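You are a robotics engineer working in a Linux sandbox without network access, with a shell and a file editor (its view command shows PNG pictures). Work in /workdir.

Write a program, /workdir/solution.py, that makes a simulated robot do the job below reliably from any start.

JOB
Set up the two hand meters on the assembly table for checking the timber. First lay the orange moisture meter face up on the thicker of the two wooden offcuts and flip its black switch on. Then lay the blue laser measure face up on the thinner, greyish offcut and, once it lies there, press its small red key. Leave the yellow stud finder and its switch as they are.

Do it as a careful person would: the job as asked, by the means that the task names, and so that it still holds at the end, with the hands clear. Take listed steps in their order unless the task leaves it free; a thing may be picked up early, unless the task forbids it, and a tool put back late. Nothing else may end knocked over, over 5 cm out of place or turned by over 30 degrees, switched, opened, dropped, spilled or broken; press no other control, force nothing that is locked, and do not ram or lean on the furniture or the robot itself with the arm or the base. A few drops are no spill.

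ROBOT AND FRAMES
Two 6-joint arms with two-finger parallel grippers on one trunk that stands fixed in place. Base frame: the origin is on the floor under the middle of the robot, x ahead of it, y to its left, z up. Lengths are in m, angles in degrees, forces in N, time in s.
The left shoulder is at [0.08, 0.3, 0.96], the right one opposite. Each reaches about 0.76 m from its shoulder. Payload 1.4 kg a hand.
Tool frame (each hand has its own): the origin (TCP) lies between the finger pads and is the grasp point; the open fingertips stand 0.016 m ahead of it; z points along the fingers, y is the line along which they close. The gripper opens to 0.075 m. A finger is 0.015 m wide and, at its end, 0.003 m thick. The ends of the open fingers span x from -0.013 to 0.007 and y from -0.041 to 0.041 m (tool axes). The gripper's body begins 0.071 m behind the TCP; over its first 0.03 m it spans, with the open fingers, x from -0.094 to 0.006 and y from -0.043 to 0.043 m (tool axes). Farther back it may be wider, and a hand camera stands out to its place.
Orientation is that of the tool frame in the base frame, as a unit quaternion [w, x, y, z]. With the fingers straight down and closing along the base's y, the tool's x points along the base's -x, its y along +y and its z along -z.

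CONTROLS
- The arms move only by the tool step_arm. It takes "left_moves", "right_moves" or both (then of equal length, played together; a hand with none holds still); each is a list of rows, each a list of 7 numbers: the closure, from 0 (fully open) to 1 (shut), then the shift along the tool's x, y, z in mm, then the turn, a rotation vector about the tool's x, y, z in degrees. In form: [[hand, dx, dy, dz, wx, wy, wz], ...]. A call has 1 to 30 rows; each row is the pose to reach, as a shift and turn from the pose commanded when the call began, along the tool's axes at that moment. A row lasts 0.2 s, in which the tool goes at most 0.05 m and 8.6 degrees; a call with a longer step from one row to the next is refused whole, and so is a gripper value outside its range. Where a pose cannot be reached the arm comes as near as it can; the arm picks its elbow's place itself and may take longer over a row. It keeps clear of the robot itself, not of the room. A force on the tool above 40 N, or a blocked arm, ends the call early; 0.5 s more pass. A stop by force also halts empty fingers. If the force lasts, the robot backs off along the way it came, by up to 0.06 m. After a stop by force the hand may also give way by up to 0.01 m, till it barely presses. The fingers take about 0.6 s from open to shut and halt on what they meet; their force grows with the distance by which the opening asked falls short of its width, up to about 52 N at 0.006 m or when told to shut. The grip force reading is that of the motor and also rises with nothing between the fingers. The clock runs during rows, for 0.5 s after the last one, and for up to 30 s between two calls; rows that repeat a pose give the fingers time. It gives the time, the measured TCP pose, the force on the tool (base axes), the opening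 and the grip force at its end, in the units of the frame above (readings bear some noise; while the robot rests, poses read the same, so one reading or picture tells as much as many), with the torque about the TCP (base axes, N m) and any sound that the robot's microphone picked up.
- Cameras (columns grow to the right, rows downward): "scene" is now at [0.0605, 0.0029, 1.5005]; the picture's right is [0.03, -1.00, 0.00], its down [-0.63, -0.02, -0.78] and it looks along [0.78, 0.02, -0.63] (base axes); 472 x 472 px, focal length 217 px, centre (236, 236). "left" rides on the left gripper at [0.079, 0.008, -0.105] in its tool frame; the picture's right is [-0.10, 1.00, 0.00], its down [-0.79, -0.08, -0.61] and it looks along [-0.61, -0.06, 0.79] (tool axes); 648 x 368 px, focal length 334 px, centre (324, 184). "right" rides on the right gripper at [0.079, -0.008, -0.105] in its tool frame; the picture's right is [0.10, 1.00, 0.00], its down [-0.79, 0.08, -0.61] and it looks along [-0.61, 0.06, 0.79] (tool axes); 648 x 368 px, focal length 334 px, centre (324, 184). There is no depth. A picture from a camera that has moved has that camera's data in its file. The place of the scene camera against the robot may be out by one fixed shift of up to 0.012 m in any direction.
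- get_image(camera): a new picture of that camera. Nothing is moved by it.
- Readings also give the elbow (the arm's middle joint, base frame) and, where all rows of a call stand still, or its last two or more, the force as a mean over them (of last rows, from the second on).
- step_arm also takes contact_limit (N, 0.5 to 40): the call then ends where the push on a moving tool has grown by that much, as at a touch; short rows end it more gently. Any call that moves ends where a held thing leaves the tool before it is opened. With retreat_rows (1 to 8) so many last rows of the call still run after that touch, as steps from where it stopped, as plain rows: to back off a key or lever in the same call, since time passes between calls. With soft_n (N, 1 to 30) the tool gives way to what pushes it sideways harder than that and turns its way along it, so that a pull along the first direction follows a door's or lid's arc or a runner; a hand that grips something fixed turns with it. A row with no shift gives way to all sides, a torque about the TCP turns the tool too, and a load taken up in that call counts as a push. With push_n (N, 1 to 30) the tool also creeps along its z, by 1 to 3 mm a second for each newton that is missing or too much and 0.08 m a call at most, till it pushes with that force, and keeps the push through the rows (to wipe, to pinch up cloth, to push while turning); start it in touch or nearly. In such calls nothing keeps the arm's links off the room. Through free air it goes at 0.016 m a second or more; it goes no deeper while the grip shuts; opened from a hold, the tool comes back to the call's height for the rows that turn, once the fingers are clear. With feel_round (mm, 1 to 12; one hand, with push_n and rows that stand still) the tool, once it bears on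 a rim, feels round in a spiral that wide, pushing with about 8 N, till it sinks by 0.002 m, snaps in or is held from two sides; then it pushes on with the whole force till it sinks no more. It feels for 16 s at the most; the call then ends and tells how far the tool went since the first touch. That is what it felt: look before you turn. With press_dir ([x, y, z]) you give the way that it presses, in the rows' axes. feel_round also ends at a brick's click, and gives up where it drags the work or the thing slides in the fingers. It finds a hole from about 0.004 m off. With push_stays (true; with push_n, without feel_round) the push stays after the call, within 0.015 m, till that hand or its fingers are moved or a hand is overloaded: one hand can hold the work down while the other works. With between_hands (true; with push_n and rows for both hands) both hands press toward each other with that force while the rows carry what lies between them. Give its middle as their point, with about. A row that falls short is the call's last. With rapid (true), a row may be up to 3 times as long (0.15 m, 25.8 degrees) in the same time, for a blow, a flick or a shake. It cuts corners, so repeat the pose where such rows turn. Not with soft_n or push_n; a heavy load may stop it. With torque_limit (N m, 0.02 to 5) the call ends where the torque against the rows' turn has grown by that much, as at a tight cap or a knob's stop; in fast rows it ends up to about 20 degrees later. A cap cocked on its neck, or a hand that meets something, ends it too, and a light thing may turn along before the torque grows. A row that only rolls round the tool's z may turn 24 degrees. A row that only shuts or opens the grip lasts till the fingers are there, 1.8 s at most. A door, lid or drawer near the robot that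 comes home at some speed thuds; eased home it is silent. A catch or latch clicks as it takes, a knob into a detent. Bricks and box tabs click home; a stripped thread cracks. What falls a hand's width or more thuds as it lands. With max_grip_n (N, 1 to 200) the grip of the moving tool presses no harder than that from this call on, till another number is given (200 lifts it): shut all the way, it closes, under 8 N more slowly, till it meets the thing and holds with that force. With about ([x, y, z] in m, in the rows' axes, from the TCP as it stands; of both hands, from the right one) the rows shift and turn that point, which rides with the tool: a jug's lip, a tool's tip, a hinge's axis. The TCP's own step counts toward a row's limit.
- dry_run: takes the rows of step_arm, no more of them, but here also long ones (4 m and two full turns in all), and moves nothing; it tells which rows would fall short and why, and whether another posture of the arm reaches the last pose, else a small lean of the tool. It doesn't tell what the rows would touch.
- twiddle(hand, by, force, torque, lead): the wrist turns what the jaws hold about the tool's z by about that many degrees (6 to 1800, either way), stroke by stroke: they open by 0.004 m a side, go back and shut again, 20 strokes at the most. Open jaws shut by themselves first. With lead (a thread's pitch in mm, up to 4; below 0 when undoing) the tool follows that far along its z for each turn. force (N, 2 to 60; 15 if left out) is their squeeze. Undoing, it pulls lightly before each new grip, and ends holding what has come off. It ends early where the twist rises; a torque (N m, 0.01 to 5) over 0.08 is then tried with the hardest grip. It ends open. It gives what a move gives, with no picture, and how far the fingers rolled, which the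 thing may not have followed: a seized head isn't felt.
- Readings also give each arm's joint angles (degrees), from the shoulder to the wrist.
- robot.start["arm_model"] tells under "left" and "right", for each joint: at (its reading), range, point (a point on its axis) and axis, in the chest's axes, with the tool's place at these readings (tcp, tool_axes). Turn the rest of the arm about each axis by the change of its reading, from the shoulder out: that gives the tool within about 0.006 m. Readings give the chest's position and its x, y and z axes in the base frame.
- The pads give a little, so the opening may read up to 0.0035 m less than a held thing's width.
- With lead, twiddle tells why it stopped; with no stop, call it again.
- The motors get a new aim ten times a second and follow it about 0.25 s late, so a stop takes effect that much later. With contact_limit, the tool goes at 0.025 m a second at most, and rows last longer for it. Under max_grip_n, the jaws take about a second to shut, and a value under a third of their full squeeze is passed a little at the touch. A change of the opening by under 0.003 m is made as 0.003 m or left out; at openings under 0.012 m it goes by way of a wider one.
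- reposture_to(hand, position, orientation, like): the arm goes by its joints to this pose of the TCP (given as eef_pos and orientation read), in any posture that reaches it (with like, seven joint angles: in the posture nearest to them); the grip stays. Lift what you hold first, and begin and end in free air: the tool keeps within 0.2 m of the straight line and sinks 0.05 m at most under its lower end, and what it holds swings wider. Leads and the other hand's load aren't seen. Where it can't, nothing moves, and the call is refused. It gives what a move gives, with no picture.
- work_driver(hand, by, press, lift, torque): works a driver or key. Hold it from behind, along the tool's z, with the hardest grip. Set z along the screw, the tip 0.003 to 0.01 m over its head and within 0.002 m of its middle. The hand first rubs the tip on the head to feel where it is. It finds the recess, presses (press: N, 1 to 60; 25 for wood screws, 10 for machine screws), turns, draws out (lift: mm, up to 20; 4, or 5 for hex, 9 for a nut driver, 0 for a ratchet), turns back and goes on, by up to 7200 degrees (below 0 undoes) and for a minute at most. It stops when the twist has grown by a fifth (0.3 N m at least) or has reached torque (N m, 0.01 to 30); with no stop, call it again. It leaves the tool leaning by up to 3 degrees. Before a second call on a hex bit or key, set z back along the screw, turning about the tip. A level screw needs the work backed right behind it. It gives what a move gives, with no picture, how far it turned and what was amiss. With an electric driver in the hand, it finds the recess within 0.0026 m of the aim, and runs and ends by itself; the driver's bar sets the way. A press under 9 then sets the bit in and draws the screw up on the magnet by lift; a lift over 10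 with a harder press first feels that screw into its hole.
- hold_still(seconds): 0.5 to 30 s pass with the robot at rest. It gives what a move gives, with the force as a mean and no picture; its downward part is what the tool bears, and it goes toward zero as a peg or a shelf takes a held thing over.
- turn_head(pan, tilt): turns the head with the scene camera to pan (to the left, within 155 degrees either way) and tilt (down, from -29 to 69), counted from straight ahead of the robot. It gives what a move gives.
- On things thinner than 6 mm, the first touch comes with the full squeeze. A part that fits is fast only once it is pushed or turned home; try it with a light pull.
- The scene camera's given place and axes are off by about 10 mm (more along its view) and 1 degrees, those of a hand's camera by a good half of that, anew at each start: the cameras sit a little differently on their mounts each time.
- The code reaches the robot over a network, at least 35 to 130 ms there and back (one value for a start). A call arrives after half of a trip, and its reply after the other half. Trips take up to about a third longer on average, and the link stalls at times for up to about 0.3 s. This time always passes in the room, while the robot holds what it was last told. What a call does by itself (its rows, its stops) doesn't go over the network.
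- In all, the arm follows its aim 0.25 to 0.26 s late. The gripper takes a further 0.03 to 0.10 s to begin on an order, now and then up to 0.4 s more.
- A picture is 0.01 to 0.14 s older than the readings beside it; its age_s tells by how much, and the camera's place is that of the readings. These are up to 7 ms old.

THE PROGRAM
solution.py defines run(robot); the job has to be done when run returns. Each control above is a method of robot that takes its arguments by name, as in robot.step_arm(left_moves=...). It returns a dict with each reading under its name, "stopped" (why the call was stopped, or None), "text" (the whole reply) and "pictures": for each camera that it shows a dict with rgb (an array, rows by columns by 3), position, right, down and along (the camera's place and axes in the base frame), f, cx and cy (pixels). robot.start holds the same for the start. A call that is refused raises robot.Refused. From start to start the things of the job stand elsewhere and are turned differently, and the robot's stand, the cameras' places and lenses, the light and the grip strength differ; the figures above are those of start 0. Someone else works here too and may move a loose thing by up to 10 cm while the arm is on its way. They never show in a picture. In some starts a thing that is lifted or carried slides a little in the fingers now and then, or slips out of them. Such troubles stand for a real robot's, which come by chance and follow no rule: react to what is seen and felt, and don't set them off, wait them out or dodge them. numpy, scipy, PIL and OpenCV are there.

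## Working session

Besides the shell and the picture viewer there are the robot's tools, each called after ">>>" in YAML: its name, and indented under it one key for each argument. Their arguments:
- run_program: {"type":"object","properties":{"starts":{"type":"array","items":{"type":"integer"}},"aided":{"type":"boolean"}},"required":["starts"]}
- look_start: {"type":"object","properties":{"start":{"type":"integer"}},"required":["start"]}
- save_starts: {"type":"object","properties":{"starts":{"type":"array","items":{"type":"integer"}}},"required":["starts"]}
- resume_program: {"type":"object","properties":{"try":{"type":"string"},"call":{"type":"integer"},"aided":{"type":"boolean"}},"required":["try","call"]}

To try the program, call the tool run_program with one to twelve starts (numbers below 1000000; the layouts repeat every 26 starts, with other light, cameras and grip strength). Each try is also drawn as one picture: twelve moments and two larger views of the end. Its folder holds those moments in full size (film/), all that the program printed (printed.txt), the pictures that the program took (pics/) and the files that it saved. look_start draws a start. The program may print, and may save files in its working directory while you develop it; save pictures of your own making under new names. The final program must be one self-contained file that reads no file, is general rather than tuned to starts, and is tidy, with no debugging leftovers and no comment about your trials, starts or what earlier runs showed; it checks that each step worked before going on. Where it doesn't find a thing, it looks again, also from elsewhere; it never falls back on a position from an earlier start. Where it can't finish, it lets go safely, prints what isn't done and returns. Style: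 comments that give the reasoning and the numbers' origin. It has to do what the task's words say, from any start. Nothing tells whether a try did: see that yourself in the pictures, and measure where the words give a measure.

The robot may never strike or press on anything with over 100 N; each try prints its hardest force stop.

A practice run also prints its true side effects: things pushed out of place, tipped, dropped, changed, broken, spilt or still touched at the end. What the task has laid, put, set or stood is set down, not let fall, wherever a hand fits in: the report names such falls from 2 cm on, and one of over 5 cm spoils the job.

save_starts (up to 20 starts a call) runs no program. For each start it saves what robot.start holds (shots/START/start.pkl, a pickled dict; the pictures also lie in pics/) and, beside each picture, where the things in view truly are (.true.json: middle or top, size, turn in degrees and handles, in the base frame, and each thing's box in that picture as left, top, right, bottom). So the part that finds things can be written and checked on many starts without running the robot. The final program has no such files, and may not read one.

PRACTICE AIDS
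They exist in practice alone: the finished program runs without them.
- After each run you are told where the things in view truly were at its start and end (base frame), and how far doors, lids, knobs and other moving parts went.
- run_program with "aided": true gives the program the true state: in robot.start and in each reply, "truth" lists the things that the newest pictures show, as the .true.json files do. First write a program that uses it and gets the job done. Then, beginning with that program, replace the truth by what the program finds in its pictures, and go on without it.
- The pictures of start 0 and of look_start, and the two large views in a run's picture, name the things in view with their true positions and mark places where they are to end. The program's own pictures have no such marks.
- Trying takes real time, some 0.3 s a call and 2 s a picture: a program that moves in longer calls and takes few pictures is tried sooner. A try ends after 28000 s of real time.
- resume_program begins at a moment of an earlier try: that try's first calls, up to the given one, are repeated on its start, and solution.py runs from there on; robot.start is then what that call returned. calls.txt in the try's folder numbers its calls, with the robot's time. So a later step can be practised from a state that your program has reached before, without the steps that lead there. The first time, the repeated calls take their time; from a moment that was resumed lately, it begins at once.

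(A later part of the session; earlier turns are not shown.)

>>> run_program:
  starts: [200,202,203]
  aided: true

```text
start 200: the program ran to its end; ended at 261 s after 158 calls; force stops 0; side effects: none; picture: runs/019_start200/film.png
truly, at the start (base frame, m): moisture meter middle [0.527, 0.078, 0.914], turned 93.0 degrees; stud offcut middle [0.58, -0.043, 0.919], turned 0.0 degrees; moisture meter switch middle [0.559, 0.079, 0.939], turned to -0.0 degrees (shut 0.0, open 50.0); laser measure middle [0.545, 0.184, 0.914], turned -120.0 degrees; floor plank offcut middle [0.54, 0.335, 0.91], turned 164.0 degrees; stud finder middle [0.725, 0.203, 0.915], turned -11.0 degrees; smoke detector test button middle [0.578, -0.193, 0.94], slid to -0.0 (shut 0.0, open 0.004); smoke detector middle [0.61, -0.193, 0.918], turned -90.0 degrees; wire nut middle [0.536, -0.287, 0.687], turned -73.0 degrees; wire nut middle [0.537, -0.325, 0.687], turned -104.0 degrees; nine volt battery middle [0.571, -0.481, 0.908], turned -70.0 degrees; smoke detector battery cover middle [0.634, -0.193, 0.939], turned to -0.0 degrees (shut 0.0, open 110.0); dry cell middle [0.557, -0.166, 0.681], turned -89.0 degrees; batteries drawer middle [0.654, -0.2, 0.7], slid to 0.0 (shut 0.0, open 0.34); dry cell middle [0.558, -0.093, 0.681], turned -87.0 degrees; dry cell middle [0.558, -0.023, 0.681], turned -86.0 degrees
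truly, at the end (base frame, m): moisture meter middle [0.568, -0.03, 0.952], turned 76.0 degrees; stud offcut middle [0.58, -0.043, 0.919], turned 0.0 degrees; laser measure middle [0.541, 0.338, 0.934], turned -109.0 degrees; floor plank offcut middle [0.54, 0.335, 0.91], turned 164.0 degrees; laser measure m button middle [0.53, 0.342, 0.952], slid to -0.0 (shut 0.0, open 0.004); stud finder middle [0.725, 0.203, 0.915], turned -11.0 degrees; nine volt battery middle [0.571, -0.481, 0.908], turned -70.0 degrees; dust cloth middle [0.624, 0.549, 0.902], its own corners [[0.494, 0.666, 0.901], [0.505, 0.427, 0.902], [0.747, 0.437, 0.901], [0.735, 0.672, 0.901]], 100% lying open; smoke detector test button middle [0.578, -0.193, 0.94], slid to -0.0 (shut 0.0, open 0.004)
truly, parts that move: moisture meter switch turns from 0 (shut) to 50 (open) degrees: -0 at the start, -0 to 43.4 on the way, 43.4 at the end; smoke detector test button slides from 0 (shut) to 4 (open) mm: -0 at the start, -0 to -0 on the way, -0 at the end; smoke detector battery cover turns from 0 (shut) to 110 (open) degrees: -0 at the start, -0 to -0 on the way, -0 at the end; batteries drawer slides from 0 (shut) to 340 (open) mm: 0 at the start, 0 to 0 on the way, 0 at the end; laser measure m button slides from 0 (shut) to 4 (open) mm: -0 at the start, -0 to 4 on the way, -0 at the end; stud finder switch turns from 0 (shut) to 50 (open) degrees: -0 at the start, -0 to -0 on the way, -0 at the end; bulb test board switch turns from 0 (shut) to 50 (open) degrees: -0 at the start, -0 to -0 on the way, -0 at the end; tag printer cover turns from 0 (shut) to 90 (open) degrees: -0 at the start, -0 to -0 on the way, -0 at the end
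the switch does not stay on

start 202: the program ran to its end; ended at 179 s after 103 calls; force stops 0; side effects: none; picture: runs/019_start202/film.png
truly, at the start (base frame, m): moisture meter middle [0.554, 0.077, 0.914], turned 69.0 degrees; stud offcut middle [0.621, -0.067, 0.919], turned 16.0 degrees; moisture meter switch middle [0.584, 0.066, 0.939], turned to -0.0 degrees (shut 0.0, open 50.0); laser measure middle [0.513, 0.213, 0.914], turned 96.0 degrees; floor plank offcut middle [0.591, 0.343, 0.91], turned 5.0 degrees; stud finder middle [0.704, 0.143, 0.915], turned 157.0 degrees; smoke detector test button middle [0.578, -0.238, 0.94], slid to -0.0 (shut 0.0, open 0.004); smoke detector middle [0.61, -0.238, 0.918], turned -90.0 degrees; wire nut middle [0.537, -0.275, 0.687], turned -104.0 degrees; smoke detector battery cover middle [0.634, -0.238, 0.939], turned to -0.0 degrees (shut 0.0, open 110.0); wire nut middle [0.536, -0.237, 0.687], turned -73.0 degrees; dry cell middle [0.557, -0.116, 0.681], turned -89.0 degrees; batteries drawer middle [0.654, -0.15, 0.7], slid to 0.0 (shut 0.0, open 0.34); dry cell middle [0.558, -0.043, 0.681], turned -87.0 degrees; dust cloth middle [0.624, 0.599, 0.902], its own corners [[0.494, 0.716, 0.901], [0.505, 0.477, 0.902], [0.747, 0.487, 0.901], [0.735, 0.722, 0.901]], 100% lying open; dry cell middle [0.558, 0.027, 0.681], turned -86.0 degrees
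truly, at the end (base frame, m): moisture meter middle [0.573, -0.07, 0.952], turned 88.0 degrees; stud offcut middle [0.621, -0.067, 0.919], turned 16.0 degrees; laser measure middle [0.591, 0.347, 0.934], turned 94.0 degrees; floor plank offcut middle [0.591, 0.343, 0.91], turned 5.0 degrees; laser measure m button middle [0.603, 0.348, 0.952], slid to -0.0 (shut 0.0, open 0.004); stud finder middle [0.704, 0.143, 0.915], turned 157.0 degrees; nine volt battery middle [0.571, -0.431, 0.908], turned -70.0 degrees; smoke detector test button middle [0.578, -0.238, 0.94], slid to -0.0 (shut 0.0, open 0.004); dust cloth middle [0.624, 0.599, 0.902], its own corners [[0.494, 0.716, 0.901], [0.505, 0.477, 0.902], [0.747, 0.487, 0.901], [0.735, 0.722, 0.901]], 100% lying open; smoke detector middle [0.61, -0.238, 0.918], turned -90.0 degrees
truly, parts that move: moisture meter switch turns from 0 (shut) to 50 (open) degrees: -0 at the start, -0 to 50 on the way, 50 at the end; smoke detector test button slides from 0 (shut) to 4 (open) mm: -0 at the start, -0 to -0 on the way, -0 at the end; smoke detector battery cover turns from 0 (shut) to 110 (open) degrees: -0 at the start, -0 to -0 on the way, -0 at the end; batteries drawer slides from 0 (shut) to 340 (open) mm: 0 at the start, 0 to 0 on the way, 0 at the end; stud finder switch turns from 0 (shut) to 50 (open) degrees: -0 at the start, -0 to -0 on the way, -0 at the end; laser measure m button slides from 0 (shut) to 4 (open) mm: -0 at the start, -0 to 4 on the way, -0 at the end; bulb test board switch turns from 0 (shut) to 50 (open) degrees: -0 at the start, -0 to -0 on the way, -0 at the end; tag printer print button slides from 0 (shut) to 4 (open) mm: -0 at the start, -0 to -0 on the way, -0 at the end

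start 203: the program ran to its end; ended at 443 s after 244 calls; force stops 0; side effects: none; picture: runs/019_start203/film.png
truly, at the start (base frame, m): moisture meter middle [0.528, -0.035, 0.914], turned -138.0 degrees; stud offcut middle [0.547, -0.189, 0.919], turned 179.0 degrees; laser measure middle [0.52, 0.09, 0.914], turned 110.0 degrees; floor plank offcut middle [0.646, 0.221, 0.91], turned -180.0 degrees; stud finder middle [0.692, 0.051, 0.915], turned -29.0 degrees; smoke detector middle [0.61, -0.328, 0.918], turned -90.0 degrees; smoke detector battery cover middle [0.634, -0.328, 0.939], turned to -0.0 degrees (shut 0.0, open 110.0); dry cell middle [0.557, -0.216, 0.681], turned -89.0 degrees; nine volt battery middle [0.571, -0.531, 0.908], turned -70.0 degrees; dust cloth middle [0.624, 0.499, 0.902], its own corners [[0.494, 0.616, 0.901], [0.505, 0.377, 0.902], [0.747, 0.387, 0.901], [0.735, 0.622, 0.901]], 100% lying open; dry cell middle [0.558, -0.143, 0.681], turned -87.0 degrees; batteries drawer middle [0.654, -0.25, 0.7], slid to 0.0 (shut 0.0, open 0.34); dry cell middle [0.558, -0.073, 0.681], turned -86.0 degrees; magnetic catch middle [0.572, 0.644, 0.68], turned -96.0 degrees
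truly, at the end (base frame, m): moisture meter middle [0.627, -0.159, 0.952], turned -93.0 degrees; stud offcut middle [0.547, -0.189, 0.919], turned 179.0 degrees; laser measure middle [0.633, 0.217, 0.934], turned 91.0 degrees; floor plank offcut middle [0.646, 0.221, 0.91], turned -180.0 degrees; laser measure m button middle [0.645, 0.217, 0.952], slid to -0.0 (shut 0.0, open 0.004); stud finder middle [0.692, 0.051, 0.915], turned -29.0 degrees; nine volt battery middle [0.571, -0.531, 0.908], turned -70.0 degrees; dust cloth middle [0.624, 0.499, 0.902], its own corners [[0.494, 0.616, 0.901], [0.505, 0.377, 0.902], [0.747, 0.387, 0.901], [0.735, 0.622, 0.901]], 100% lying open; smoke detector middle [0.61, -0.328, 0.918], turned -90.0 degrees; smoke detector battery cover middle [0.634, -0.328, 0.939], turned to -0.0 degrees (shut 0.0, open 110.0)
truly, parts that move: smoke detector battery cover turns from 0 (shut) to 110 (open) degrees: -0 at the start, -0 to -0 on the way, -0 at the end; batteries drawer slides from 0 (shut) to 340 (open) mm: 0 at the start, 0 to 0 on the way, 0 at the end; moisture meter switch turns from 0 (shut) to 50 (open) degrees: -0 at the start, -0 to 50 on the way, 50 at the end; laser measure m button slides from 0 (shut) to 4 (open) mm: -0 at the start, -0 to 4 on the way, -0 at the end; stud finder switch turns from 0 (shut) to 50 (open) degrees: -0 at the start, -0 to -0 on the way, -0 at the end; bulb test board switch turns from 0 (shut) to 50 (open) degrees: -0 at the start, -0 to -0 on the way, -0 at the end; smoke detector test button slides from 0 (shut) to 4 (open) mm: -0 at the start, -0 to -0 on the way, -0 at the end; tag printer print button slides from 0 (shut) to 4 (open) mm: -0 at the start, -0 to -0 on the way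, -0 at the end
the moisture meter has been moved
the switch does not stay on
the moisture meter has been moved
```

```bash
cd /workdir/dev; wc -l p1.py p2.py p3.py p4.py dbg.py dbg2.py rec.py build.py; cat p1.py
```

```text
  453 p1.py
   82 p2.py
  198 p3.py
  364 p4.py
   59 dbg.py
   68 dbg2.py
   25 rec.py
    6 build.py
 1255 total
from collections import namedtuple

import cv2
import numpy as np
from scipy.optimize import least_squares
from scipy.spatial.transform import Rotation
from scipy.special import expit

UP = np.array([0.0, 0.0, 1.0])
TABLE_Z = 0.900


def frame(rot=None, pos=(0, 0, 0)):
    out = np.eye(4)
    if rot is not None:
        out[:3, :3] = rot
    out[:3, 3] = pos
    return out


def turn(axis, degrees):
    return Rotation.from_euler(axis, degrees, degrees=True).as_matrix()


def nudge(six):
    """Frame of a shift (m) and a rotation vector (rad)."""
    return frame(Rotation.from_rotvec(six[3:]).as_matrix(), six[:3])


def apply(pose, points):
    return np.asarray(points) @ pose[:3, :3].T + pose[:3, 3]


def flat(x, y, z, yaw):
    return frame(turn("z", yaw), (x, y, z))


def yaw_of(pose):
    return np.degrees(np.arctan2(pose[1, 0], pose[0, 0]))


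def wrap(degrees, period=360.0):
    return (degrees + period / 2) % period - period / 2


inv = np.linalg.inv


def rounded_box(size, radius, centre):
    steps = np.linspace(0, np.pi / 2, 5)
    octant = np.array([[np.cos(e) * np.cos(a), np.cos(e) * np.sin(a), np.sin(e)] for e in steps for a in steps])
    corner = np.array(size) / 2 - radius + radius * np.unique(octant.round(6), axis=0)
    return np.vstack([corner * (i, j, k) for i in (-1, 1) for j in (-1, 1) for k in (-1, 1)]) + centre


LEVER_PIVOT = np.array([-0.020, 0.0, 0.028])
LEVER_SIZE = np.array([0.0068, 0.0136, 0.026])
LEVER_THROW = 25.0
KEY_TOP = np.array([-0.012, 0.0, 0.036])
KEY_RADIUS = 0.009


def lever_points(lean):
    return rounded_box(LEVER_SIZE, 0.002, UP * LEVER_SIZE[2] / 2) @ turn("y", lean).T + LEVER_PIVOT


def key_points():
    a = np.linspace(0, 2 * np.pi, 24, endpoint=False)
    ring = KEY_RADIUS * np.c_[np.cos(a), np.sin(a), 0 * a]
    return np.vstack([KEY_TOP + 0.88 * ring, KEY_TOP + ring - 0.0012 * UP, KEY_TOP + ring - 0.007 * UP])


class Meter:
    def __init__(self, colour, size, display, panel):
        self.colour, self.size = colour, np.array(size)
        half, edge = self.size / 2, 0.007
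        self.hull = rounded_box(size, edge, UP * half[2])
        self.display = None if display is None else np.array(
            [[x, y, size[2] + 0.0003] for x in display[:2] for y in (-display[2], display[2])])
        self.panels = [np.array([[x, side * (half[1] + 0.0004), z] for x in panel[:2] for z in panel[2:]])
                       for side in (-1, 1)]
        self.knobs = {"orange": [np.vstack([lever_points(-LEVER_THROW), lever_points(LEVER_THROW)])],
                      "blue": [key_points()], "yellow": [rounded_box((0.06, 0.016, 0.05), 0.0, UP * 0.03)]}[colour]
        points, areas = [], []
        for axis in range(3):
            u, v = [k for k in range(3) if k != axis]
            counts = np.ceil(self.size / 0.004).astype(int)
            grid = np.meshgrid(*[((np.arange(counts[k]) + 0.5) / counts[k] - 0.5) * size[k] for k in (u, v)])
            for side in (-1, 1):
                face = np.full((grid[0].size, 3), side * half[axis])
                face[:, u], face[:, v] = grid[0].ravel(), grid[1].ravel()
                points.append(face)
                areas.append(np.full(len(face), size[u] * size[v] / len(face)))
        points = np.vstack(points)
        core = np.clip(points, edge - half, half - edge)
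        reach = np.linalg.norm(points - core, axis=1, keepdims=True)
        self.normals = (points - core) / reach
        self.points = core + edge * self.normals + UP * half[2]
        self.areas = np.concatenate(areas) * (edge / reach[:, 0]) ** 2
        x, y, z = self.points.T
        top = self.normals[:, 2] > 0.9
        self.kinds = np.zeros(len(x), int)
        self.kinds[(abs(self.normals[:, 1]) > 0.9) & (x > panel[0]) & (x < panel[1]) & (z > panel[2]) & (z < panel[3])] = 1
        if display is not None:
            self.kinds[top & (x > display[0]) & (x < display[1]) & (abs(y) < display[2])] = 2
        if colour == "blue":
            self.kinds[top & (np.hypot(x - KEY_TOP[0], y) < KEY_RADIUS)] = 3
        else:
            self.kinds[top & (abs(x - LEVER_PIVOT[0]) < 0.008) & (abs(y) < 0.006)] = 1


METERS = {
    "moisture meter": Meter("orange", (0.120, 0.048, 0.028), (0.0188, 0.0412, 0.0182), (-0.0487, -0.0052, 0.0062, 0.0223)),
    "laser measure": Meter("blue", (0.115, 0.050, 0.028), (0.0131, 0.0434, 0.0191), (-0.0463, -0.005, 0.0063, 0.0225)),
    "stud finder": Meter("yellow", (0.140, 0.060, 0.030), None, (-0.057, -0.007, 0.006, 0.023)),
}


def camera_frame(picture):
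    axes = np.c_[picture["right"], picture["down"], picture["along"]]
    return frame(Rotation.from_matrix(axes).as_matrix(), picture["position"])


class View:
    def __init__(self, picture, pose):
        self.pose = pose
        self.rgb = picture["rgb"].astype(np.float32)
        self.f = picture["f"]
        self.centre = np.array([picture["cx"], picture["cy"]]) - 0.5
        self.logs = np.log(cv2.GaussianBlur(self.rgb, (0, 0), 0.6) + 12)
        self.free = np.zeros(self.rgb.shape[:2], np.float32)
        self.free[3:-3, 3:-3] = 1

    def classify(self):
        spots = np.stack(np.meshgrid(np.arange(0.48, 0.8, 0.005), np.arange(-0.4, 0.45, 0.005), TABLE_Z), -1)
        pixels = self.project(spots.reshape(-1, 3))
        seen = sample(self.logs, pixels)[sample(self.free, pixels) > 0.99]
        tint = -np.diff(seen, axis=1)
        woody = (np.abs(tint - (0.10, 0.18)) < (0.11, 0.16)).all(1)
        if woody.sum() > 60:
            self.wood = np.median(seen[woody], axis=0)
        else:
            self.wood = np.median(self.logs) + np.array([0.10, 0.0, -0.18])
        self.tone = self.logs - self.wood.astype(np.float32)
        red, green, blue = np.moveaxis(self.tone, 2, 0)
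        warm, yellow = red - green, green - blue
        is_red = expit((warm - 0.12) / 0.03) * expit((0.5 * warm - 0.24 - yellow) / 0.03)
        is_blue = expit((-warm - 0.3 * yellow - 0.27) / 0.02)
        glow = warm - 0.4 * np.minimum(yellow, 0.3) + 0.25 * np.clip(red, -0.3, 0.12)
        is_orange = expit((glow - 0.085) / 0.012) * expit((yellow + 0.15 - 0.5 * warm) / 0.03)
        self.maps = {
            "orange": is_orange,
            "blue": is_blue,
            "yellow": expit((yellow - 1.2 * warm - 0.13) / 0.02) * expit((0.15 - warm) / 0.02) * expit(yellow / 0.03),
            "red": is_red,
            "dark": expit((-green - 0.3) / 0.08) * expit(-yellow / 0.03) * (1 - is_blue) * (1 - is_red),
        }

    def pixels(self, in_camera):
        return in_camera[..., :2] / np.maximum(in_camera[..., 2:], 0.01) * self.f + self.centre

    def project(self, points):
        return self.pixels(apply(inv(self.pose), points))

    def on_level(self, pixel, z):
        ray = self.pose[:3, :3] @ np.r_[(pixel - self.centre) / self.f, 1.0]
        return self.pose[:3, 3] + ray * (z - self.pose[2, 3]) / min(ray[2], -1e-3)

    def along_ray(self, point, z):
        """Shift that takes the point to height z along its line of sight."""
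        ray = point - self.pose[:3, 3]
        return ray * (z - point[2]) / ray[2]

    def cover(self, points, margin):
        local = apply(inv(self.pose), points)
        local = local[local[:, 2] > 0.012]
        if len(local) > 2:
            hull = cv2.convexHull(self.pixels(local).clip(-4000, 4000).astype(np.int32))
            cv2.fillConvexPoly(self.free, hull, 0)
            cv2.polylines(self.free, [hull], True, 0, 2 * margin + 1)


def sample(image, pixels):
    pixels = pixels.astype(np.float32)
    shape = pixels.shape[:-1]
    pixels = pixels.reshape(-1, shape[-1], 2)
    values = cv2.remap(image, pixels, None, cv2.INTER_LINEAR, borderMode=cv2.BORDER_CONSTANT)
    return values.reshape(shape + image.shape[2:])


def flat_poses(states):
    poses = np.tile(np.eye(4), (len(states), 1, 1))
    c, s = np.cos(np.radians(states[:, 3])), np.sin(np.radians(states[:, 3]))
    poses[:, 0, 0], poses[:, 0, 1], poses[:, 1, 0], poses[:, 1, 1] = c, -s, s, c
    poses[:, :3, 3] = states[:, :3]
    return poses


def climb(score, start, spread, rounds=8, count=70):
    """Cross-entropy search for the state with the highest score."""
    rng = np.random.default_rng(0)
    best, shape = np.array(start, float), np.diag(spread)
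    for _ in range(rounds):
        states = best + rng.standard_normal((count, len(best))) @ shape
        states[0] = best
        scores = score(states)
        elite = states[np.argsort(-scores)[:count // 7]]
        spread_now = (elite - best).T @ (elite - best) / len(elite)
        shape = np.linalg.cholesky(0.7 * spread_now + 0.15 * shape.T @ shape + 1e-14 * np.eye(len(best))).T
        best = elite[0]
    return best, scores.max()


def meter_layers(view, meter):
    body, dark, red = view.maps[meter.colour], view.maps["dark"], view.maps["red"]
    other = (1 - body) * (1 - dark) * (1 - red)
    key = red if meter.colour == "blue" else 0 * red
    layers = [body - other - (red - key), dark - other - 0.3 * body, 0.4 * other - 0.8 * body - dark, 2 * red - other]
    return [(layer * view.free).astype(np.float32) for layer in layers]


def meter_score(view, meter, layers, poses):
    local = inv(view.pose) @ poses
    eye = -np.einsum("kji,kj->ki", local[:, :3, :3], local[:, :3, 3])
    facing = eye @ meter.normals.T - (meter.points * meter.normals).sum(1)
    total = 0.0
    for kind, layer in enumerate(layers):
        chosen = (meter.kinds == kind) & (facing.max(0) > 0)
        if chosen.any():
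            points = meter.points[chosen] @ local[:, :3, :3].transpose(0, 2, 1) + local[:, None, :3, 3]
            area = meter.areas[chosen] * facing[:, chosen].clip(0) * view.f ** 2 / points[..., 2].clip(0.02) ** 3
            total = total + (area * sample(layer, view.pixels(points))).sum(1)
    return total + np.zeros(len(poses))


def outline(view, local, points, step=5.0):
    inside = apply(local, points)
    keep = inside[:, 2] > 0.012
    if keep.sum() < 3:
        return np.zeros((0, 3)), np.zeros((0, 2))
    points, inside = points[keep], inside[keep]
    pixels = view.pixels(inside)
    a = cv2.convexHull(pixels.astype(np.float32), returnPoints=False)[:, 0]
    b = np.roll(a, -1)
    lengths = np.linalg.norm(pixels[b] - pixels[a], axis=1) + 1e-9
    run = np.r_[0, np.cumsum(lengths)]
    count = int(np.clip(run[-1] / step, 12, 200))
    along = (np.arange(count) + 0.5) / count * run[-1]
    k = np.searchsorted(run, along) - 1
    a, b, t = a[k], b[k], (along - run[k]) / lengths[k]
    t = t * inside[a, 2] / (t * inside[a, 2] + (1 - t) * inside[b, 2])
    way = (pixels[b] - pixels[a]) / lengths[k, None]
    return points[a] + (points[b] - points[a]) * t[:, None], np.c_[way[:, 1], -way[:, 0]]


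def find_edges(view, inner, pixels, normals, reach):
    steps = np.arange(-reach - 4, reach + 4.01, 0.5)
    line = pixels[:, None] + normals[:, None] * steps[None, :, None]
    across = np.c_[-normals[:, 1], normals[:, 0]][:, None]
    inside, colour = (sum(sample(image, line + k * across) for k in (-1.5, 0, 1.5)) / 3 for image in (inner, view.rgb))
    drop = sum(np.roll(inside, k, 1) - np.roll(inside, -k, 1) for k in (3, 4, 5, 6)) / 4
    slope = np.linalg.norm(np.roll(colour, 1, 1) - np.roll(colour, -1, 1), axis=2)
    rows = np.arange(len(pixels))
    best = (drop.clip(0) * slope)[:, 8:-8].argmax(1) + 8
    near = np.stack([slope[rows, best + k] for k in range(-2, 3)], 1)
    near = (near - 0.5 * near.max(1, keepdims=True)).clip(0) + 1e-6
    found = pixels + normals * (steps[best] + 0.5 * near @ np.arange(-2, 3) / near.sum(1))[:, None]
    seen = sample(view.free, np.stack([found, pixels])).min(0) > 0.99
    return found, seen & (drop[rows, best] > 0.4), seen


def refine_meter(view, meter, pose, height, height_sd, lean_sd, reaches):
    body, dark, red = view.maps[meter.colour], view.maps["dark"], view.maps["red"]
    to_camera = inv(view.pose)
    for reach in reaches:
        local = to_camera @ pose
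        eye = inv(local)[:3, 3]
        parts = [(meter.hull, body)]
        if meter.display is not None and eye[2] - meter.size[2] > 0.12 * np.linalg.norm(eye):
            parts.append((meter.display, (1 - body) * (1 - dark) * (1 - red)))
        parts += [(panel, dark) for panel in meter.panels
                  if eye[1] * np.sign(panel[0, 1]) - meter.size[1] / 2 > 0.2 * np.linalg.norm(eye)]
        if meter.colour == "blue":
            parts.append((key_points(), red))
        pieces = []
        for index, (points, inner) in enumerate(parts):
            points, normals = outline(view, local, points)
            if len(points):
                found, good, seen = find_edges(view, inner, view.pixels(apply(local, points)), normals,
                                               reach if index == 0 else min(reach, 8))
                pieces.append((points, normals, found, good, seen))
        if not pieces:
            return pose, 0.0, 0.0
        points, normals, found, good, seen = (np.concatenate(column) for column in zip(*pieces))

        def misses(six):
            return ((view.pixels(apply(local @ nudge(six), points)) - found) * normals).sum(1)

        scale = max(reach / 4, 0.8)

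        def cost(six):
            miss = misses(six)[good] / scale
            moved = pose @ nudge(six)
            robust = 0.5 * np.sign(miss) * np.sqrt(np.log1p(miss ** 2))
            return np.r_[robust, (moved[2, 3] - height) / height_sd, moved[:2, 2] / np.radians(lean_sd),
                         six[:3] / 0.03, six[3:] / 0.3]

        six = least_squares(cost, np.zeros(6), x_scale=[0.001] * 3 + [0.01] * 3, method="lm", max_nfev=150).x
        pose = pose @ nudge(six)
    agree = good & (np.abs(misses(six)) < 1.5)
    return pose, agree.sum() / max(seen.sum(), 1), seen.mean()


def find_meter(view, meter, height, height_sd, lean_sd, near=None, radius=0.2):
    layers = meter_layers(view, meter)
    mask = cv2.morphologyEx(((view.maps[meter.colour] > 0.5) & (view.free > 0)).astype(np.uint8),
                            cv2.MORPH_CLOSE, np.ones((3, 3), np.uint8))
    _, _, stats, middles = cv2.connectedComponentsWithStats(mask)
    seeds = []
    for area, middle in zip(stats[1:, 4], middles[1:]):
        spot = view.on_level(middle, height + 0.6 * meter.size[2])
        span = view.f * meter.size[1] / np.linalg.norm(spot - view.pose[:3, 3])
        if area > 0.25 * span ** 2 and np.linalg.norm(spot[:2] - near[:2]) < radius:
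            seeds.append((area, spot))
    seeds = sorted(seeds, key=lambda seed: -seed[0])[:3]
    if not seeds:
        return None

    def score(states):
        return meter_score(view, meter, layers, flat_poses(states)) / seeds[0][0] \
            - 0.01 * ((states[:, 2] - height) / height_sd) ** 2

    shifts = (-0.024, -0.012, 0, 0.012, 0.024)
    tries = []
    for yaw in range(0, 360, 20):
        states = np.array([[spot[0] + dx, spot[1] + dy, height, yaw] for _, spot in seeds for dx in shifts for dy in shifts])
        scores = score(states)
        tries.append((scores.max(), states[scores.argmax()]))
    tries.sort(key=lambda entry: -entry[0])
    starts = [tries[0][1], next(s for _, s in tries if abs(wrap(s[3] - tries[0][1][3], 180)) > 30)]
    spread = [0.008, 0.008, height_sd / 2, 8]
    state, _ = max((climb(score, start + [0, 0, 0, half], spread, rounds=10) for start in starts for half in (0, 180)),
                   key=lambda entry: entry[1])
    return flat(*state)


OPEN_GAP = 0.075
FINGER_RIMS = [np.array(rim) / 1000 for rim in (
    [(-20.5, 0, -6.5), (-12.4, 0, 3.6), (-3, 0, 13), (5, 0, 13.3), (7, 2.5, 14), (7, 5.2, 0), (7, 7.5, -13),
     (7, 9.8, -19.5), (7, 12.5, -25)],)]
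FINGER_HULL = np.array([(7, 0, 14), (7, 3, 14), (-3, 0, 14), (-3, 3, 14), (-21, 0, -6), (-70, 0, -66), (7, 0, -70),
                        (7, 13, -25), (7, 32, -52), (7, 32, -70)]) / 1000
FINGERTIP = np.array([0.007, 0.0, 0.014])
PALM = np.array([(x, y, z) for x in (-0.094, 0.008) for y in (-0.07, 0.07) for z in (-0.066, -0.09)])


def finger(points, side, gap):
    return (points + (0, gap / 2, 0)) * (1, side, 1)


def fit_mount(view, brightness, nominal):
    """Camera pose in the tool frame from the open fingers' outline."""
    smooth = cv2.GaussianBlur(brightness, (0, 0), 1.0)
    slopes = np.dstack([cv2.Sobel(smooth, -1, 1, 0), cv2.Sobel(smooth, -1, 0, 1)]) / 8
    points, normals = [], []
    for side in (-1, 1):
        rim = finger(FINGER_RIMS[0], side, OPEN_GAP)
        pixels = view.pixels(apply(inv(nominal), rim))
        for a, b, pa, pb in zip(rim, rim[1:], pixels, pixels[1:]):
            normal = np.array([pb[1] - pa[1], pa[0] - pb[0]]) / np.linalg.norm(pb - pa)
            normal *= np.sign(normal @ (pa - pixels.mean(0)))
            points += [a + (b - a) * t for t in (0.1, 0.3, 0.5, 0.7, 0.9)]
            normals += [normal] * 5
    points, normals = apply(inv(nominal), points), np.array(normals)

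    def score(states):
        turned = points + np.cross(states[:, None, 3:], points)
        rise = (sample(slopes, view.pixels(turned + states[:, None, :3])) * normals).sum(2)
        return np.tanh(rise / 0.15).mean(1) - 0.002 * ((states / ([0.004, 0.004, 0.008] + [0.008] * 3)) ** 2).sum(1)

    across, depth = np.arange(-0.016, 0.0161, 0.0008), np.arange(-0.026, 0.0261, 0.002)
    grid = np.stack(np.meshgrid(across, across, depth, 0, 0, 0), -1).reshape(-1, 6)
    start = grid[np.concatenate([score(chunk) for chunk in np.array_split(grid, 8)]).argmax()]
    state, quality = climb(score, start, [0.0004, 0.0004, 0.001, 0.002, 0.002, 0.004], rounds=12, count=140)
    return nominal @ inv(nudge(state)), quality


OFFCUT_HALF = np.array([0.110, 0.0445])


class Offcut:
    def __init__(self, height, tone):
        self.height, self.tone = height, np.array(tone)
        self.hull = rounded_box((*2 * OFFCUT_HALF, height), 0.0, UP * height / 2)


OFFCUTS = {"thick offcut": Offcut(0.038, (0.10, -0.01, -0.02)), "thin offcut": Offcut(0.020, (0.21, -0.04, -0.12))}
TO_TONE = np.array([[1 / 3, 1, 0], [1 / 3, -1, 1], [1 / 3, 0, -1]], np.float32)
RIM = np.array([(x, side, 0, side) for x in np.linspace(-0.88, 0.88, 9) for side in (-1, 1)]
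               + [(side, y, side, 0) for y in np.linspace(-0.75, 0.75, 5) for side in (-1, 1)])


def offcut_score(view, offcut, states, inset):
    rim, outward = RIM[:, :2] * OFFCUT_HALF, RIM[:, 2:]
    points = np.vstack([rim - inset * outward, rim + inset * outward, 0.6 * rim[::3]])
    points = np.c_[points, np.full(len(points), offcut.height)]
    local = inv(view.pose) @ flat_poses(states)
    pixels = view.pixels(points @ local[:, :3, :3].transpose(0, 2, 1) + local[:, None, :3, 3])
    tone, seen = sample(view.tone, pixels) @ TO_TONE, sample(view.free, pixels) > 0.99
    n = len(rim)
    inner = np.r_[:n, 2 * n:len(points)]
    weight = seen[:, inner] * np.exp(-0.5 * (((tone[:, inner] - offcut.tone) / (0.15, 0.03, 0.04)) ** 2).sum(2)) + 1e-9
    own = (tone[:, inner] * weight[..., None]).sum(1) / weight.sum(1, keepdims=True)
    apart = (((tone - own[:, None]) / (0.07, 0.025, 0.03)) ** 2).sum(2)
    unlike = apart / (1 + apart)
    both = seen[:, :n] & seen[:, n:2 * n]
    edge = (both * (unlike[:, n:2 * n] - unlike[:, :n])).sum(1) / np.maximum(both.sum(1), 0.4 * n)
    patchy = (seen[:, inner] * unlike[:, inner]).sum(1) / np.maximum(seen[:, inner].sum(1), 1)
    off_tone = (((own - offcut.tone) / (0.12, 0.03, 0.035)) ** 2).sum(1)
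    return edge - 0.4 * patchy - 0.5 * off_tone / (3 + off_tone), both.mean(1)


def find_offcut(view, offcut, near, radius, yaws, height_sd):
    steps = np.arange(-radius, radius + 1e-9, 0.009)
    spots = np.stack(np.meshgrid(steps, steps, 0), -1).reshape(-1, 3)
    spots = spots[np.linalg.norm(spots, axis=1) <= radius] + (near[0], near[1], TABLE_Z)
    spots = spots[(spots[:, 0] > 0.42) & (spots[:, 0] < 0.82)]
    tries = []
    for yaw in yaws:
        states = np.c_[spots, np.full(len(spots), yaw)]
        scores = offcut_score(view, offcut, states, 0.010)[0]
        tries += [(scores[k], states[k]) for k in np.argsort(-scores)[:2]]
    tries.sort(key=lambda entry: -entry[0])
    inset = float(np.clip(1.5 * np.linalg.norm(tries[0][1][:3] - view.pose[:3, 3]) / view.f, 0.004, 0.007))

    def score(states):
        return offcut_score(view, offcut, states, inset)[0] - 0.02 * ((states[:, 2] - TABLE_Z) / height_sd) ** 2

    state, quality = max((climb(score, start, [0.005, 0.005, height_sd / 2, 2.5]) for _, start in tries[:5]),
                         key=lambda entry: entry[1])
    return flat(*state), quality, offcut_score(view, offcut, state[None], inset)[1][0]


def lever_lean(view, pose):
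    """Lean of the moisture meter's lever that covers the most black."""
    black = (expit((-view.tone.mean(2) - 0.25) / 0.1) * (1 - view.maps["orange"]) - 0.5) * view.free
    leans, scores = np.arange(-LEVER_THROW, LEVER_THROW + 1, 2.5), []
    for lean in leans:
        mask = np.zeros(black.shape, np.uint8)
        hull = cv2.convexHull(np.round(16 * view.project(apply(pose, lever_points(lean)))).astype(np.int32))
        cv2.fillConvexPoly(mask, hull, 1, shift=4)
        scores.append(black[mask > 0].sum())
    return leans[np.argmax(scores)]
```

```bash
cd /workdir/dev; cat p2.py p3.py
```

```text
# ---------------------------------------------------------------- kinematics

HANDS = {"left": 1, "right": -1}
UPPER_ARM, FOREARM, FOREARM_BEND = 0.264, np.hypot(0.245, 0.06), np.arctan2(0.06, 0.245)
SHOULDER_OUT, WRIST_LINK, WRIST_TO_TCP = 0.02, 0.074, np.array([0.044, 0.0, 0.1663])
FULL_STRETCH = 0.505
WRIST_RANGE = np.radians([84, 84, 114])
PLAY = np.radians([0.21, 0.75, 0.54, 0.5, 0.34, 0.32])
STIFFNESS = np.array([80.0, 80.0, 80.0, 10.0, 10.0, 10.0])


def shoulder(hand):
    return np.array([0.06, 0.3 * HANDS[hand], 0.96])


def tool(position, heading, tilt):
    """Tool pose with level jaws, the fingers leaning from straight down toward the heading."""
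    return frame(turn("z", heading) @ turn("y", 180 - tilt), position)


def joints(hand, poses):
    """Joint angles (rad) for tool poses, and the distance from shoulder to wrist that they need."""
    wrist = poses[..., :3, 3] - poses[..., :3, :3] @ WRIST_TO_TCP - shoulder(hand)
    swing = np.arctan2(wrist[..., 1], wrist[..., 0])
    c, s = np.cos(swing), np.sin(swing)
    x, z = (np.stack([c * v[..., 0] + s * v[..., 1], c * v[..., 1] - s * v[..., 0], v[..., 2]], -1)
            for v in (poses[..., :3, 0], poses[..., :3, 2]))
    side, out = np.arcsin(z[..., 1].clip(-1, 1)), np.arctan2(z[..., 0], -z[..., 2])
    unrolled = np.stack([-np.cos(out), 0 * out, -np.sin(out)], -1)
    roll = np.arctan2((x * np.cross(z, unrolled)).sum(-1), (x * unrolled).sum(-1))
    ahead = np.hypot(wrist[..., 0], wrist[..., 1]) - SHOULDER_OUT - WRIST_LINK * np.sin(out)
    above = wrist[..., 2] + WRIST_LINK * np.cos(out)
    stretch = np.hypot(ahead, above)
    lean = np.arctan2(ahead, above) - np.arccos(
        ((UPPER_ARM ** 2 + stretch ** 2 - FOREARM ** 2) / (2 * UPPER_ARM * stretch)).clip(-1, 1))
    elbow = FOREARM_BEND + np.arccos(
        ((stretch ** 2 - UPPER_ARM ** 2 - FOREARM ** 2) / (2 * UPPER_ARM * FOREARM)).clip(-1, 1))
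    return np.stack([swing, lean, elbow, np.pi - out - lean - elbow, side, roll], -1), stretch


def tool_at(hand, angles):
    swing, lean, elbow, pitch, side, roll = angles
    fore, out = lean + elbow - FOREARM_BEND, np.pi - lean - elbow - pitch
    wrist = np.array([SHOULDER_OUT + UPPER_ARM * np.sin(lean) + FOREARM * np.sin(fore) + WRIST_LINK * np.sin(out), 0,
                      UPPER_ARM * np.cos(lean) + FOREARM * np.cos(fore) - WRIST_LINK * np.cos(out)])
    z = np.array([np.cos(side) * np.sin(out), np.sin(side), -np.cos(side) * np.cos(out)])
    x = np.array([-np.cos(out), 0, -np.sin(out)])
    x = np.cos(roll) * x + np.sin(roll) * np.cross(z, x)
    axes = np.c_[x, np.cross(z, x), z]
    return flat(*shoulder(hand), np.degrees(swing)) @ frame(axes, wrist + axes @ WRIST_TO_TCP)


def strain(hand, poses):
    """0 for an easy pose, about 1 near the end of the reach or of a wrist joint, infinite beyond."""
    angles, stretch = joints(hand, poses)
    spare = np.minimum((FULL_STRETCH - stretch) / 0.015, (WRIST_RANGE - np.abs(angles[..., 3:])).min(-1) / 0.15)
    return np.where((spare > 0) & (stretch > 0.2), (1 - spare).clip(0) ** 2, np.inf)


def difference(a, b):
    """Shift and rotation vector that lead from pose a to pose b, in a's axes."""
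    step = inv(a) @ b
    return np.r_[step[:3, 3], Rotation.from_matrix(step[:3, :3]).as_rotvec()]


def line(a, b, step=0.03, degrees=5.5):
    """Evenly spaced poses after a, up to b."""
    six = difference(a, b)
    count = int(max(1, np.ceil(np.linalg.norm(six[:3]) / step), np.ceil(np.degrees(np.linalg.norm(six[3:])) / degrees)))
    return [a @ nudge(six * k / count) for k in range(1, count + 1)]


def shifted(poses, shift):
    poses = np.array(poses)
    poses[..., :3, 3] += shift
    return poses


def backed(poses, distance):
    return poses @ frame(pos=(0, 0, -distance))


# ---------------------------------------------------------------- planning

MOISTURE, LASER, FINDER = "moisture meter", "laser measure", "stud finder"
THICK, THIN, DETECTOR = "thick offcut", "thin offcut", "smoke detector"
GRIP_HEIGHT = 0.019
APPROACH = 0.07
HEADROOM = 0.016


def lattice(xs, ys, zs):
    return np.stack(np.meshgrid(xs, ys, zs), -1).reshape(-1, 3)


FINGER_POINTS = np.array([(x, y, z) for z, back, thick in ((14, -3, 3), (4, -12, 4.5), (-8, -22, 6.5), (-25, -36, 13),
                                                           (-45, -52, 27))
                          for x in np.linspace(back, 7, 3) for y in (0, thick)]) / 1000
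HAND_POINTS = np.vstack([lattice([-0.094, -0.044, 0.006], np.linspace(-0.06, 0.06, 7), [-0.071]),
                         lattice([0.066, 0.092], [-0.022, 0, 0.022], [-0.124, -0.098]),
                         lattice([0.035, 0.055], [-0.015, 0.015], [-0.11])])


def hand_points(gap):
    return np.vstack([finger(FINGER_POINTS, -1, gap), finger(FINGER_POINTS, 1, gap), HAND_POINTS])


def boxes_of(name, pose):
    """The thing as boxes: (pose of the middle, half size)."""
    if name in OFFCUTS:
        parts = [OFFCUTS[name].hull]
    elif name == DETECTOR:
        parts = [lattice([-0.065, 0.065], [-0.065, 0.065], [0, 0.047])]
    else:
        parts = [METERS[name].hull] + METERS[name].knobs
    return [(pose @ frame(pos=(p.max(0) + p.min(0)) / 2), np.ptp(p, axis=0) / 2) for p in parts]


def obstacles(world, without=()):
    return [box for name, pose in world.items() if name not in without for box in boxes_of(name, pose)]


def clearance(poses, points, boxes):
    """Least distance of the points, carried by each of the poses, from the boxes."""
    least = np.full(poses.shape[:-2], 0.05)
    for pose, half in boxes:
        local = inv(pose) @ poses
        beyond = np.abs(points @ np.swapaxes(local[..., :3, :3], -1, -2) + local[..., None, :3, 3]) - half
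        least = np.minimum(least, (np.linalg.norm(beyond.clip(0), axis=-1) + beyond.max(-1).clip(max=0)).min(-1))
    return least


TABLE = (frame(pos=(0.93, 0, TABLE_Z - 0.1)), np.array([0.52, 2.0, 0.1]))


def hand_clearance(poses, gap, boxes):
    return np.minimum(clearance(poses, hand_points(gap), boxes), clearance(poses, HAND_POINTS, [TABLE]))


def crowding(clear):
    return np.where(clear > 0.001, ((0.010 - clear).clip(0) / 0.004) ** 2, np.inf)


def raised(poses, rise):
    """Tool poses lifted, and drawn back a little so that the arm needs no more reach."""
    ahead = np.cross(poses[..., :3, 1], UP)
    return shifted(poses, np.asarray(rise)[..., None] * (UP - 0.35 * ahead))


GRIP_CHOICES = np.array([(heading, along, tilt, lean) for heading in (0, 180) for along in np.arange(-0.03, 0.031, 0.01)
                         for tilt in range(10, 53, 6) for lean in (-15, -8, 0, 8, 15)])
GRIPS = np.array([frame(turn("x", lean), (along, 0, GRIP_HEIGHT + 0.03 * abs(np.sin(np.radians(lean)))))
                  @ tool((0, 0, 0), heading, tilt) for heading, along, tilt, lean in GRIP_CHOICES])
GRIP_COSTS = (((GRIP_CHOICES[:, 1:] - (0, 30, 0)) / (0.02, 18, 5.5)) ** 2).sum(1)
SKEWS = np.array([0, -9, 9, -17, 17])


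def skewed(grips, degrees):
    """The grips turned about the upright through the middle of the pads."""
    pads = (grips[..., :3, 3] - 0.015 * grips[..., :3, 2])
    return shifted(flat(0, 0, 0, degrees) @ shifted(grips, -pads), pads)


def reach_costs(hand, poses, grips, rise):
    """Matrix (pose, grip): what it takes to hold the meter there and to lift it off."""
    tools = poses[:, None] @ grips
    return np.maximum(strain(hand, tools), strain(hand, raised(tools, rise)))


PINCH_RADIUS = 0.021
PINCH_TILTS = np.arange(12, 73, 3)


def pinch(heading, tilt, lean):
    """Tool pose in the meter's frame that holds the lever at this lean."""
    return tool(LEVER_PIVOT + turn("y", lean) @ (PINCH_RADIUS * UP), heading, tilt)


PINCHES = np.array([[pinch(heading, tilt, 0) for tilt in PINCH_TILTS] for heading in (0, 180)])


def offcut_goals(name, base, base_pose):
    """Places for the meter on its offcut, with costs that favour the middle and no overhang."""
    states = lattice(np.arange(-0.05, 0.051, 0.0125), [0], np.arange(0, 360, 10.0))
    local = flat_poses(np.c_[states[:, :2], np.full(len(states), OFFCUTS[base].height), states[:, 2]])
    corners = lattice([-1, 1], [-1, 1], [0]) * METERS[name].size / 2
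    extent = np.abs(corners @ np.swapaxes(local[:, :3, :3], 1, 2) + local[:, None, :3, 3])[..., :2].max(1)
    overhang = (extent + 0.012 - OFFCUT_HALF).clip(0).sum(1)
    costs = overhang / 0.006 + (states[:, 0] / 0.035) ** 2
    goals = base_pose @ local
    if name == MOISTURE:
        tilts = np.max([np.isfinite(strain(hand, goals[:, None, None] @ PINCHES)).sum(2).max(1) for hand in HANDS], 0)
        costs = costs + np.where(tilts > 5, ((10 - tilts).clip(0) / 2) ** 2, np.inf)
    return goals, costs


def table_spots(world, name, front, margin):
    """Free places on the table, well behind its front edge and no farther out than the offcuts."""
    ys = sorted(world[base][1, 3] for base in OFFCUTS)
    states = lattice(np.arange(front + 0.055, 0.65, 0.025), np.arange(ys[0], ys[1], 0.025), np.arange(0, 360, 15.0))
    spots = flat_poses(np.c_[states[:, :2], np.full(len(states), TABLE_Z), states[:, 2]])
    clear = clearance(spots, body_points(name), obstacles(world, [name]))
    return spots[clear > margin], ((0.04 - clear[clear > margin]).clip(0) / 0.012) ** 2


def body_points(name):
    length, width, _ = METERS[name].size / 2
    return lattice(np.linspace(-length, length, 9), [-width, 0, width], [0.001])


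Route = namedtuple("Route", "cost hand pick gap grip goal")


def carry_path(world, name, hand, start, end, grip):
    """Tool poses over start and over end, between which the meter just clears what lies in the way."""
    boxes, held = obstacles(world, [name]), apply(inv(grip), body_points(name))
    for level in max(start[2, 3], end[2, 3]) + HEADROOM + np.arange(0, 0.07, 0.01):
        up, over = raised(start, level - start[2, 3]), raised(end, level - end[2, 3])
        across = np.array([up] + line(up, over, 0.02))
        if not np.isfinite(strain(hand, across)).all():
            return None
        if clearance(across, held, boxes).min() > 0.014 and hand_clearance(across, METERS[name].size[1], boxes).min() > 0.008:
            return [up, over]
    return None


def pick_options(world, name, hand, rise):
    """For every grip: the cheapest way to close it on the meter, as cost, tool pose in the meter's frame and gap."""
    picks = np.array([skewed(GRIPS, skew) for skew in SKEWS])
    tools = world[name] @ picks
    costs = GRIP_COSTS + (SKEWS[:, None] / 8) ** 2 + strain(hand, backed(tools, APPROACH)) \
        + np.maximum(strain(hand, tools), strain(hand, raised(tools, rise)))
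    chosen = costs < 16
    stops = np.array([backed(tools[chosen], share * APPROACH) for share in (0, 0.35, 1)])
    gaps = np.array([OPEN_GAP, METERS[name].size[1] + 0.014])
    clear = np.zeros((2,) + costs.shape)
    clear[:, chosen] = [hand_clearance(stops, gap, obstacles(world)).min(0) for gap in gaps]
    costs = costs + crowding(clear.max(0))
    best = costs.argmin(0), np.arange(len(GRIPS))
    return costs[best], picks[best], gaps[clear.argmax(0)[best]]


def best_route(world, name, goals, goal_costs, hands):
    """Cheapest way to take the meter to one of the goals."""
    pose, others, width = world[name], obstacles(world, [name]), METERS[name].size[1]
    turned = wrap(np.degrees(np.arctan2(goals[:, 1, 0], goals[:, 0, 0])) - yaw_of(pose))
    goal_costs = goal_costs + (turned / 90) ** 2 + np.linalg.norm((goals - pose)[:, :2, 3], axis=1) / 0.1
    kept = np.argsort(goal_costs)[:500]
    goals, goal_costs, options = goals[kept], goal_costs[kept], []
    for hand in hands:
        costs, picks, gaps = pick_options(world, name, hand, max(goals[0, 2, 3] - pose[2, 3], 0) + HEADROOM)
        usable = np.flatnonzero(np.isfinite(costs))
        total = costs[usable] + reach_costs(hand, goals, GRIPS[usable], HEADROOM) + goal_costs[:, None]
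        for k in np.argsort(total, axis=None)[:400]:
            goal, grip = k // len(usable), usable[k % len(usable)]
            options.append(Route(total.flat[k], hand, picks[grip], gaps[grip], GRIPS[grip], goals[goal]))
    for route in sorted(options, key=lambda route: route.cost):
        end = route.goal @ route.grip
        if np.isfinite(route.cost) and hand_clearance(np.array([end, backed(end, 0.03)]), width + 0.014, others).min() > 0.003 \
                and carry_path(world, name, route.hand, pose @ route.pick, end, route.grip):
            return route
    return None


def plan_move(world, name, base, front, hands=HANDS):
    """Route onto the offcut or, where no one grip serves both ends well, to a handier spot on the table."""
    goals, costs = offcut_goals(name, base, world[base])
    direct = best_route(world, name, goals, costs, hands)
    if direct and direct.cost < 12:
        return direct
    spots, spot_costs = table_spots(world, name, front, 0.018)
    plain = (GRIP_CHOICES[:, 3] == 0) & (GRIP_CHOICES[:, 2] > 25) & (GRIP_CHOICES[:, 2] < 48)
    onward = np.full(len(spots), np.inf)
    for hand in HANDS:
        lay = GRIP_COSTS[plain] + (reach_costs(hand, goals, GRIPS[plain], HEADROOM) + costs[:, None]).min(0)
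        onward = np.minimum(onward, (reach_costs(hand, spots, GRIPS[plain], OFFCUTS[base].height + 0.03) + lay).min(1))
    via = best_route(world, name, spots, spot_costs + onward + 8, hands) if len(spots) else None
    return min(filter(None, (direct, via)), key=lambda route: route.cost, default=None)
```

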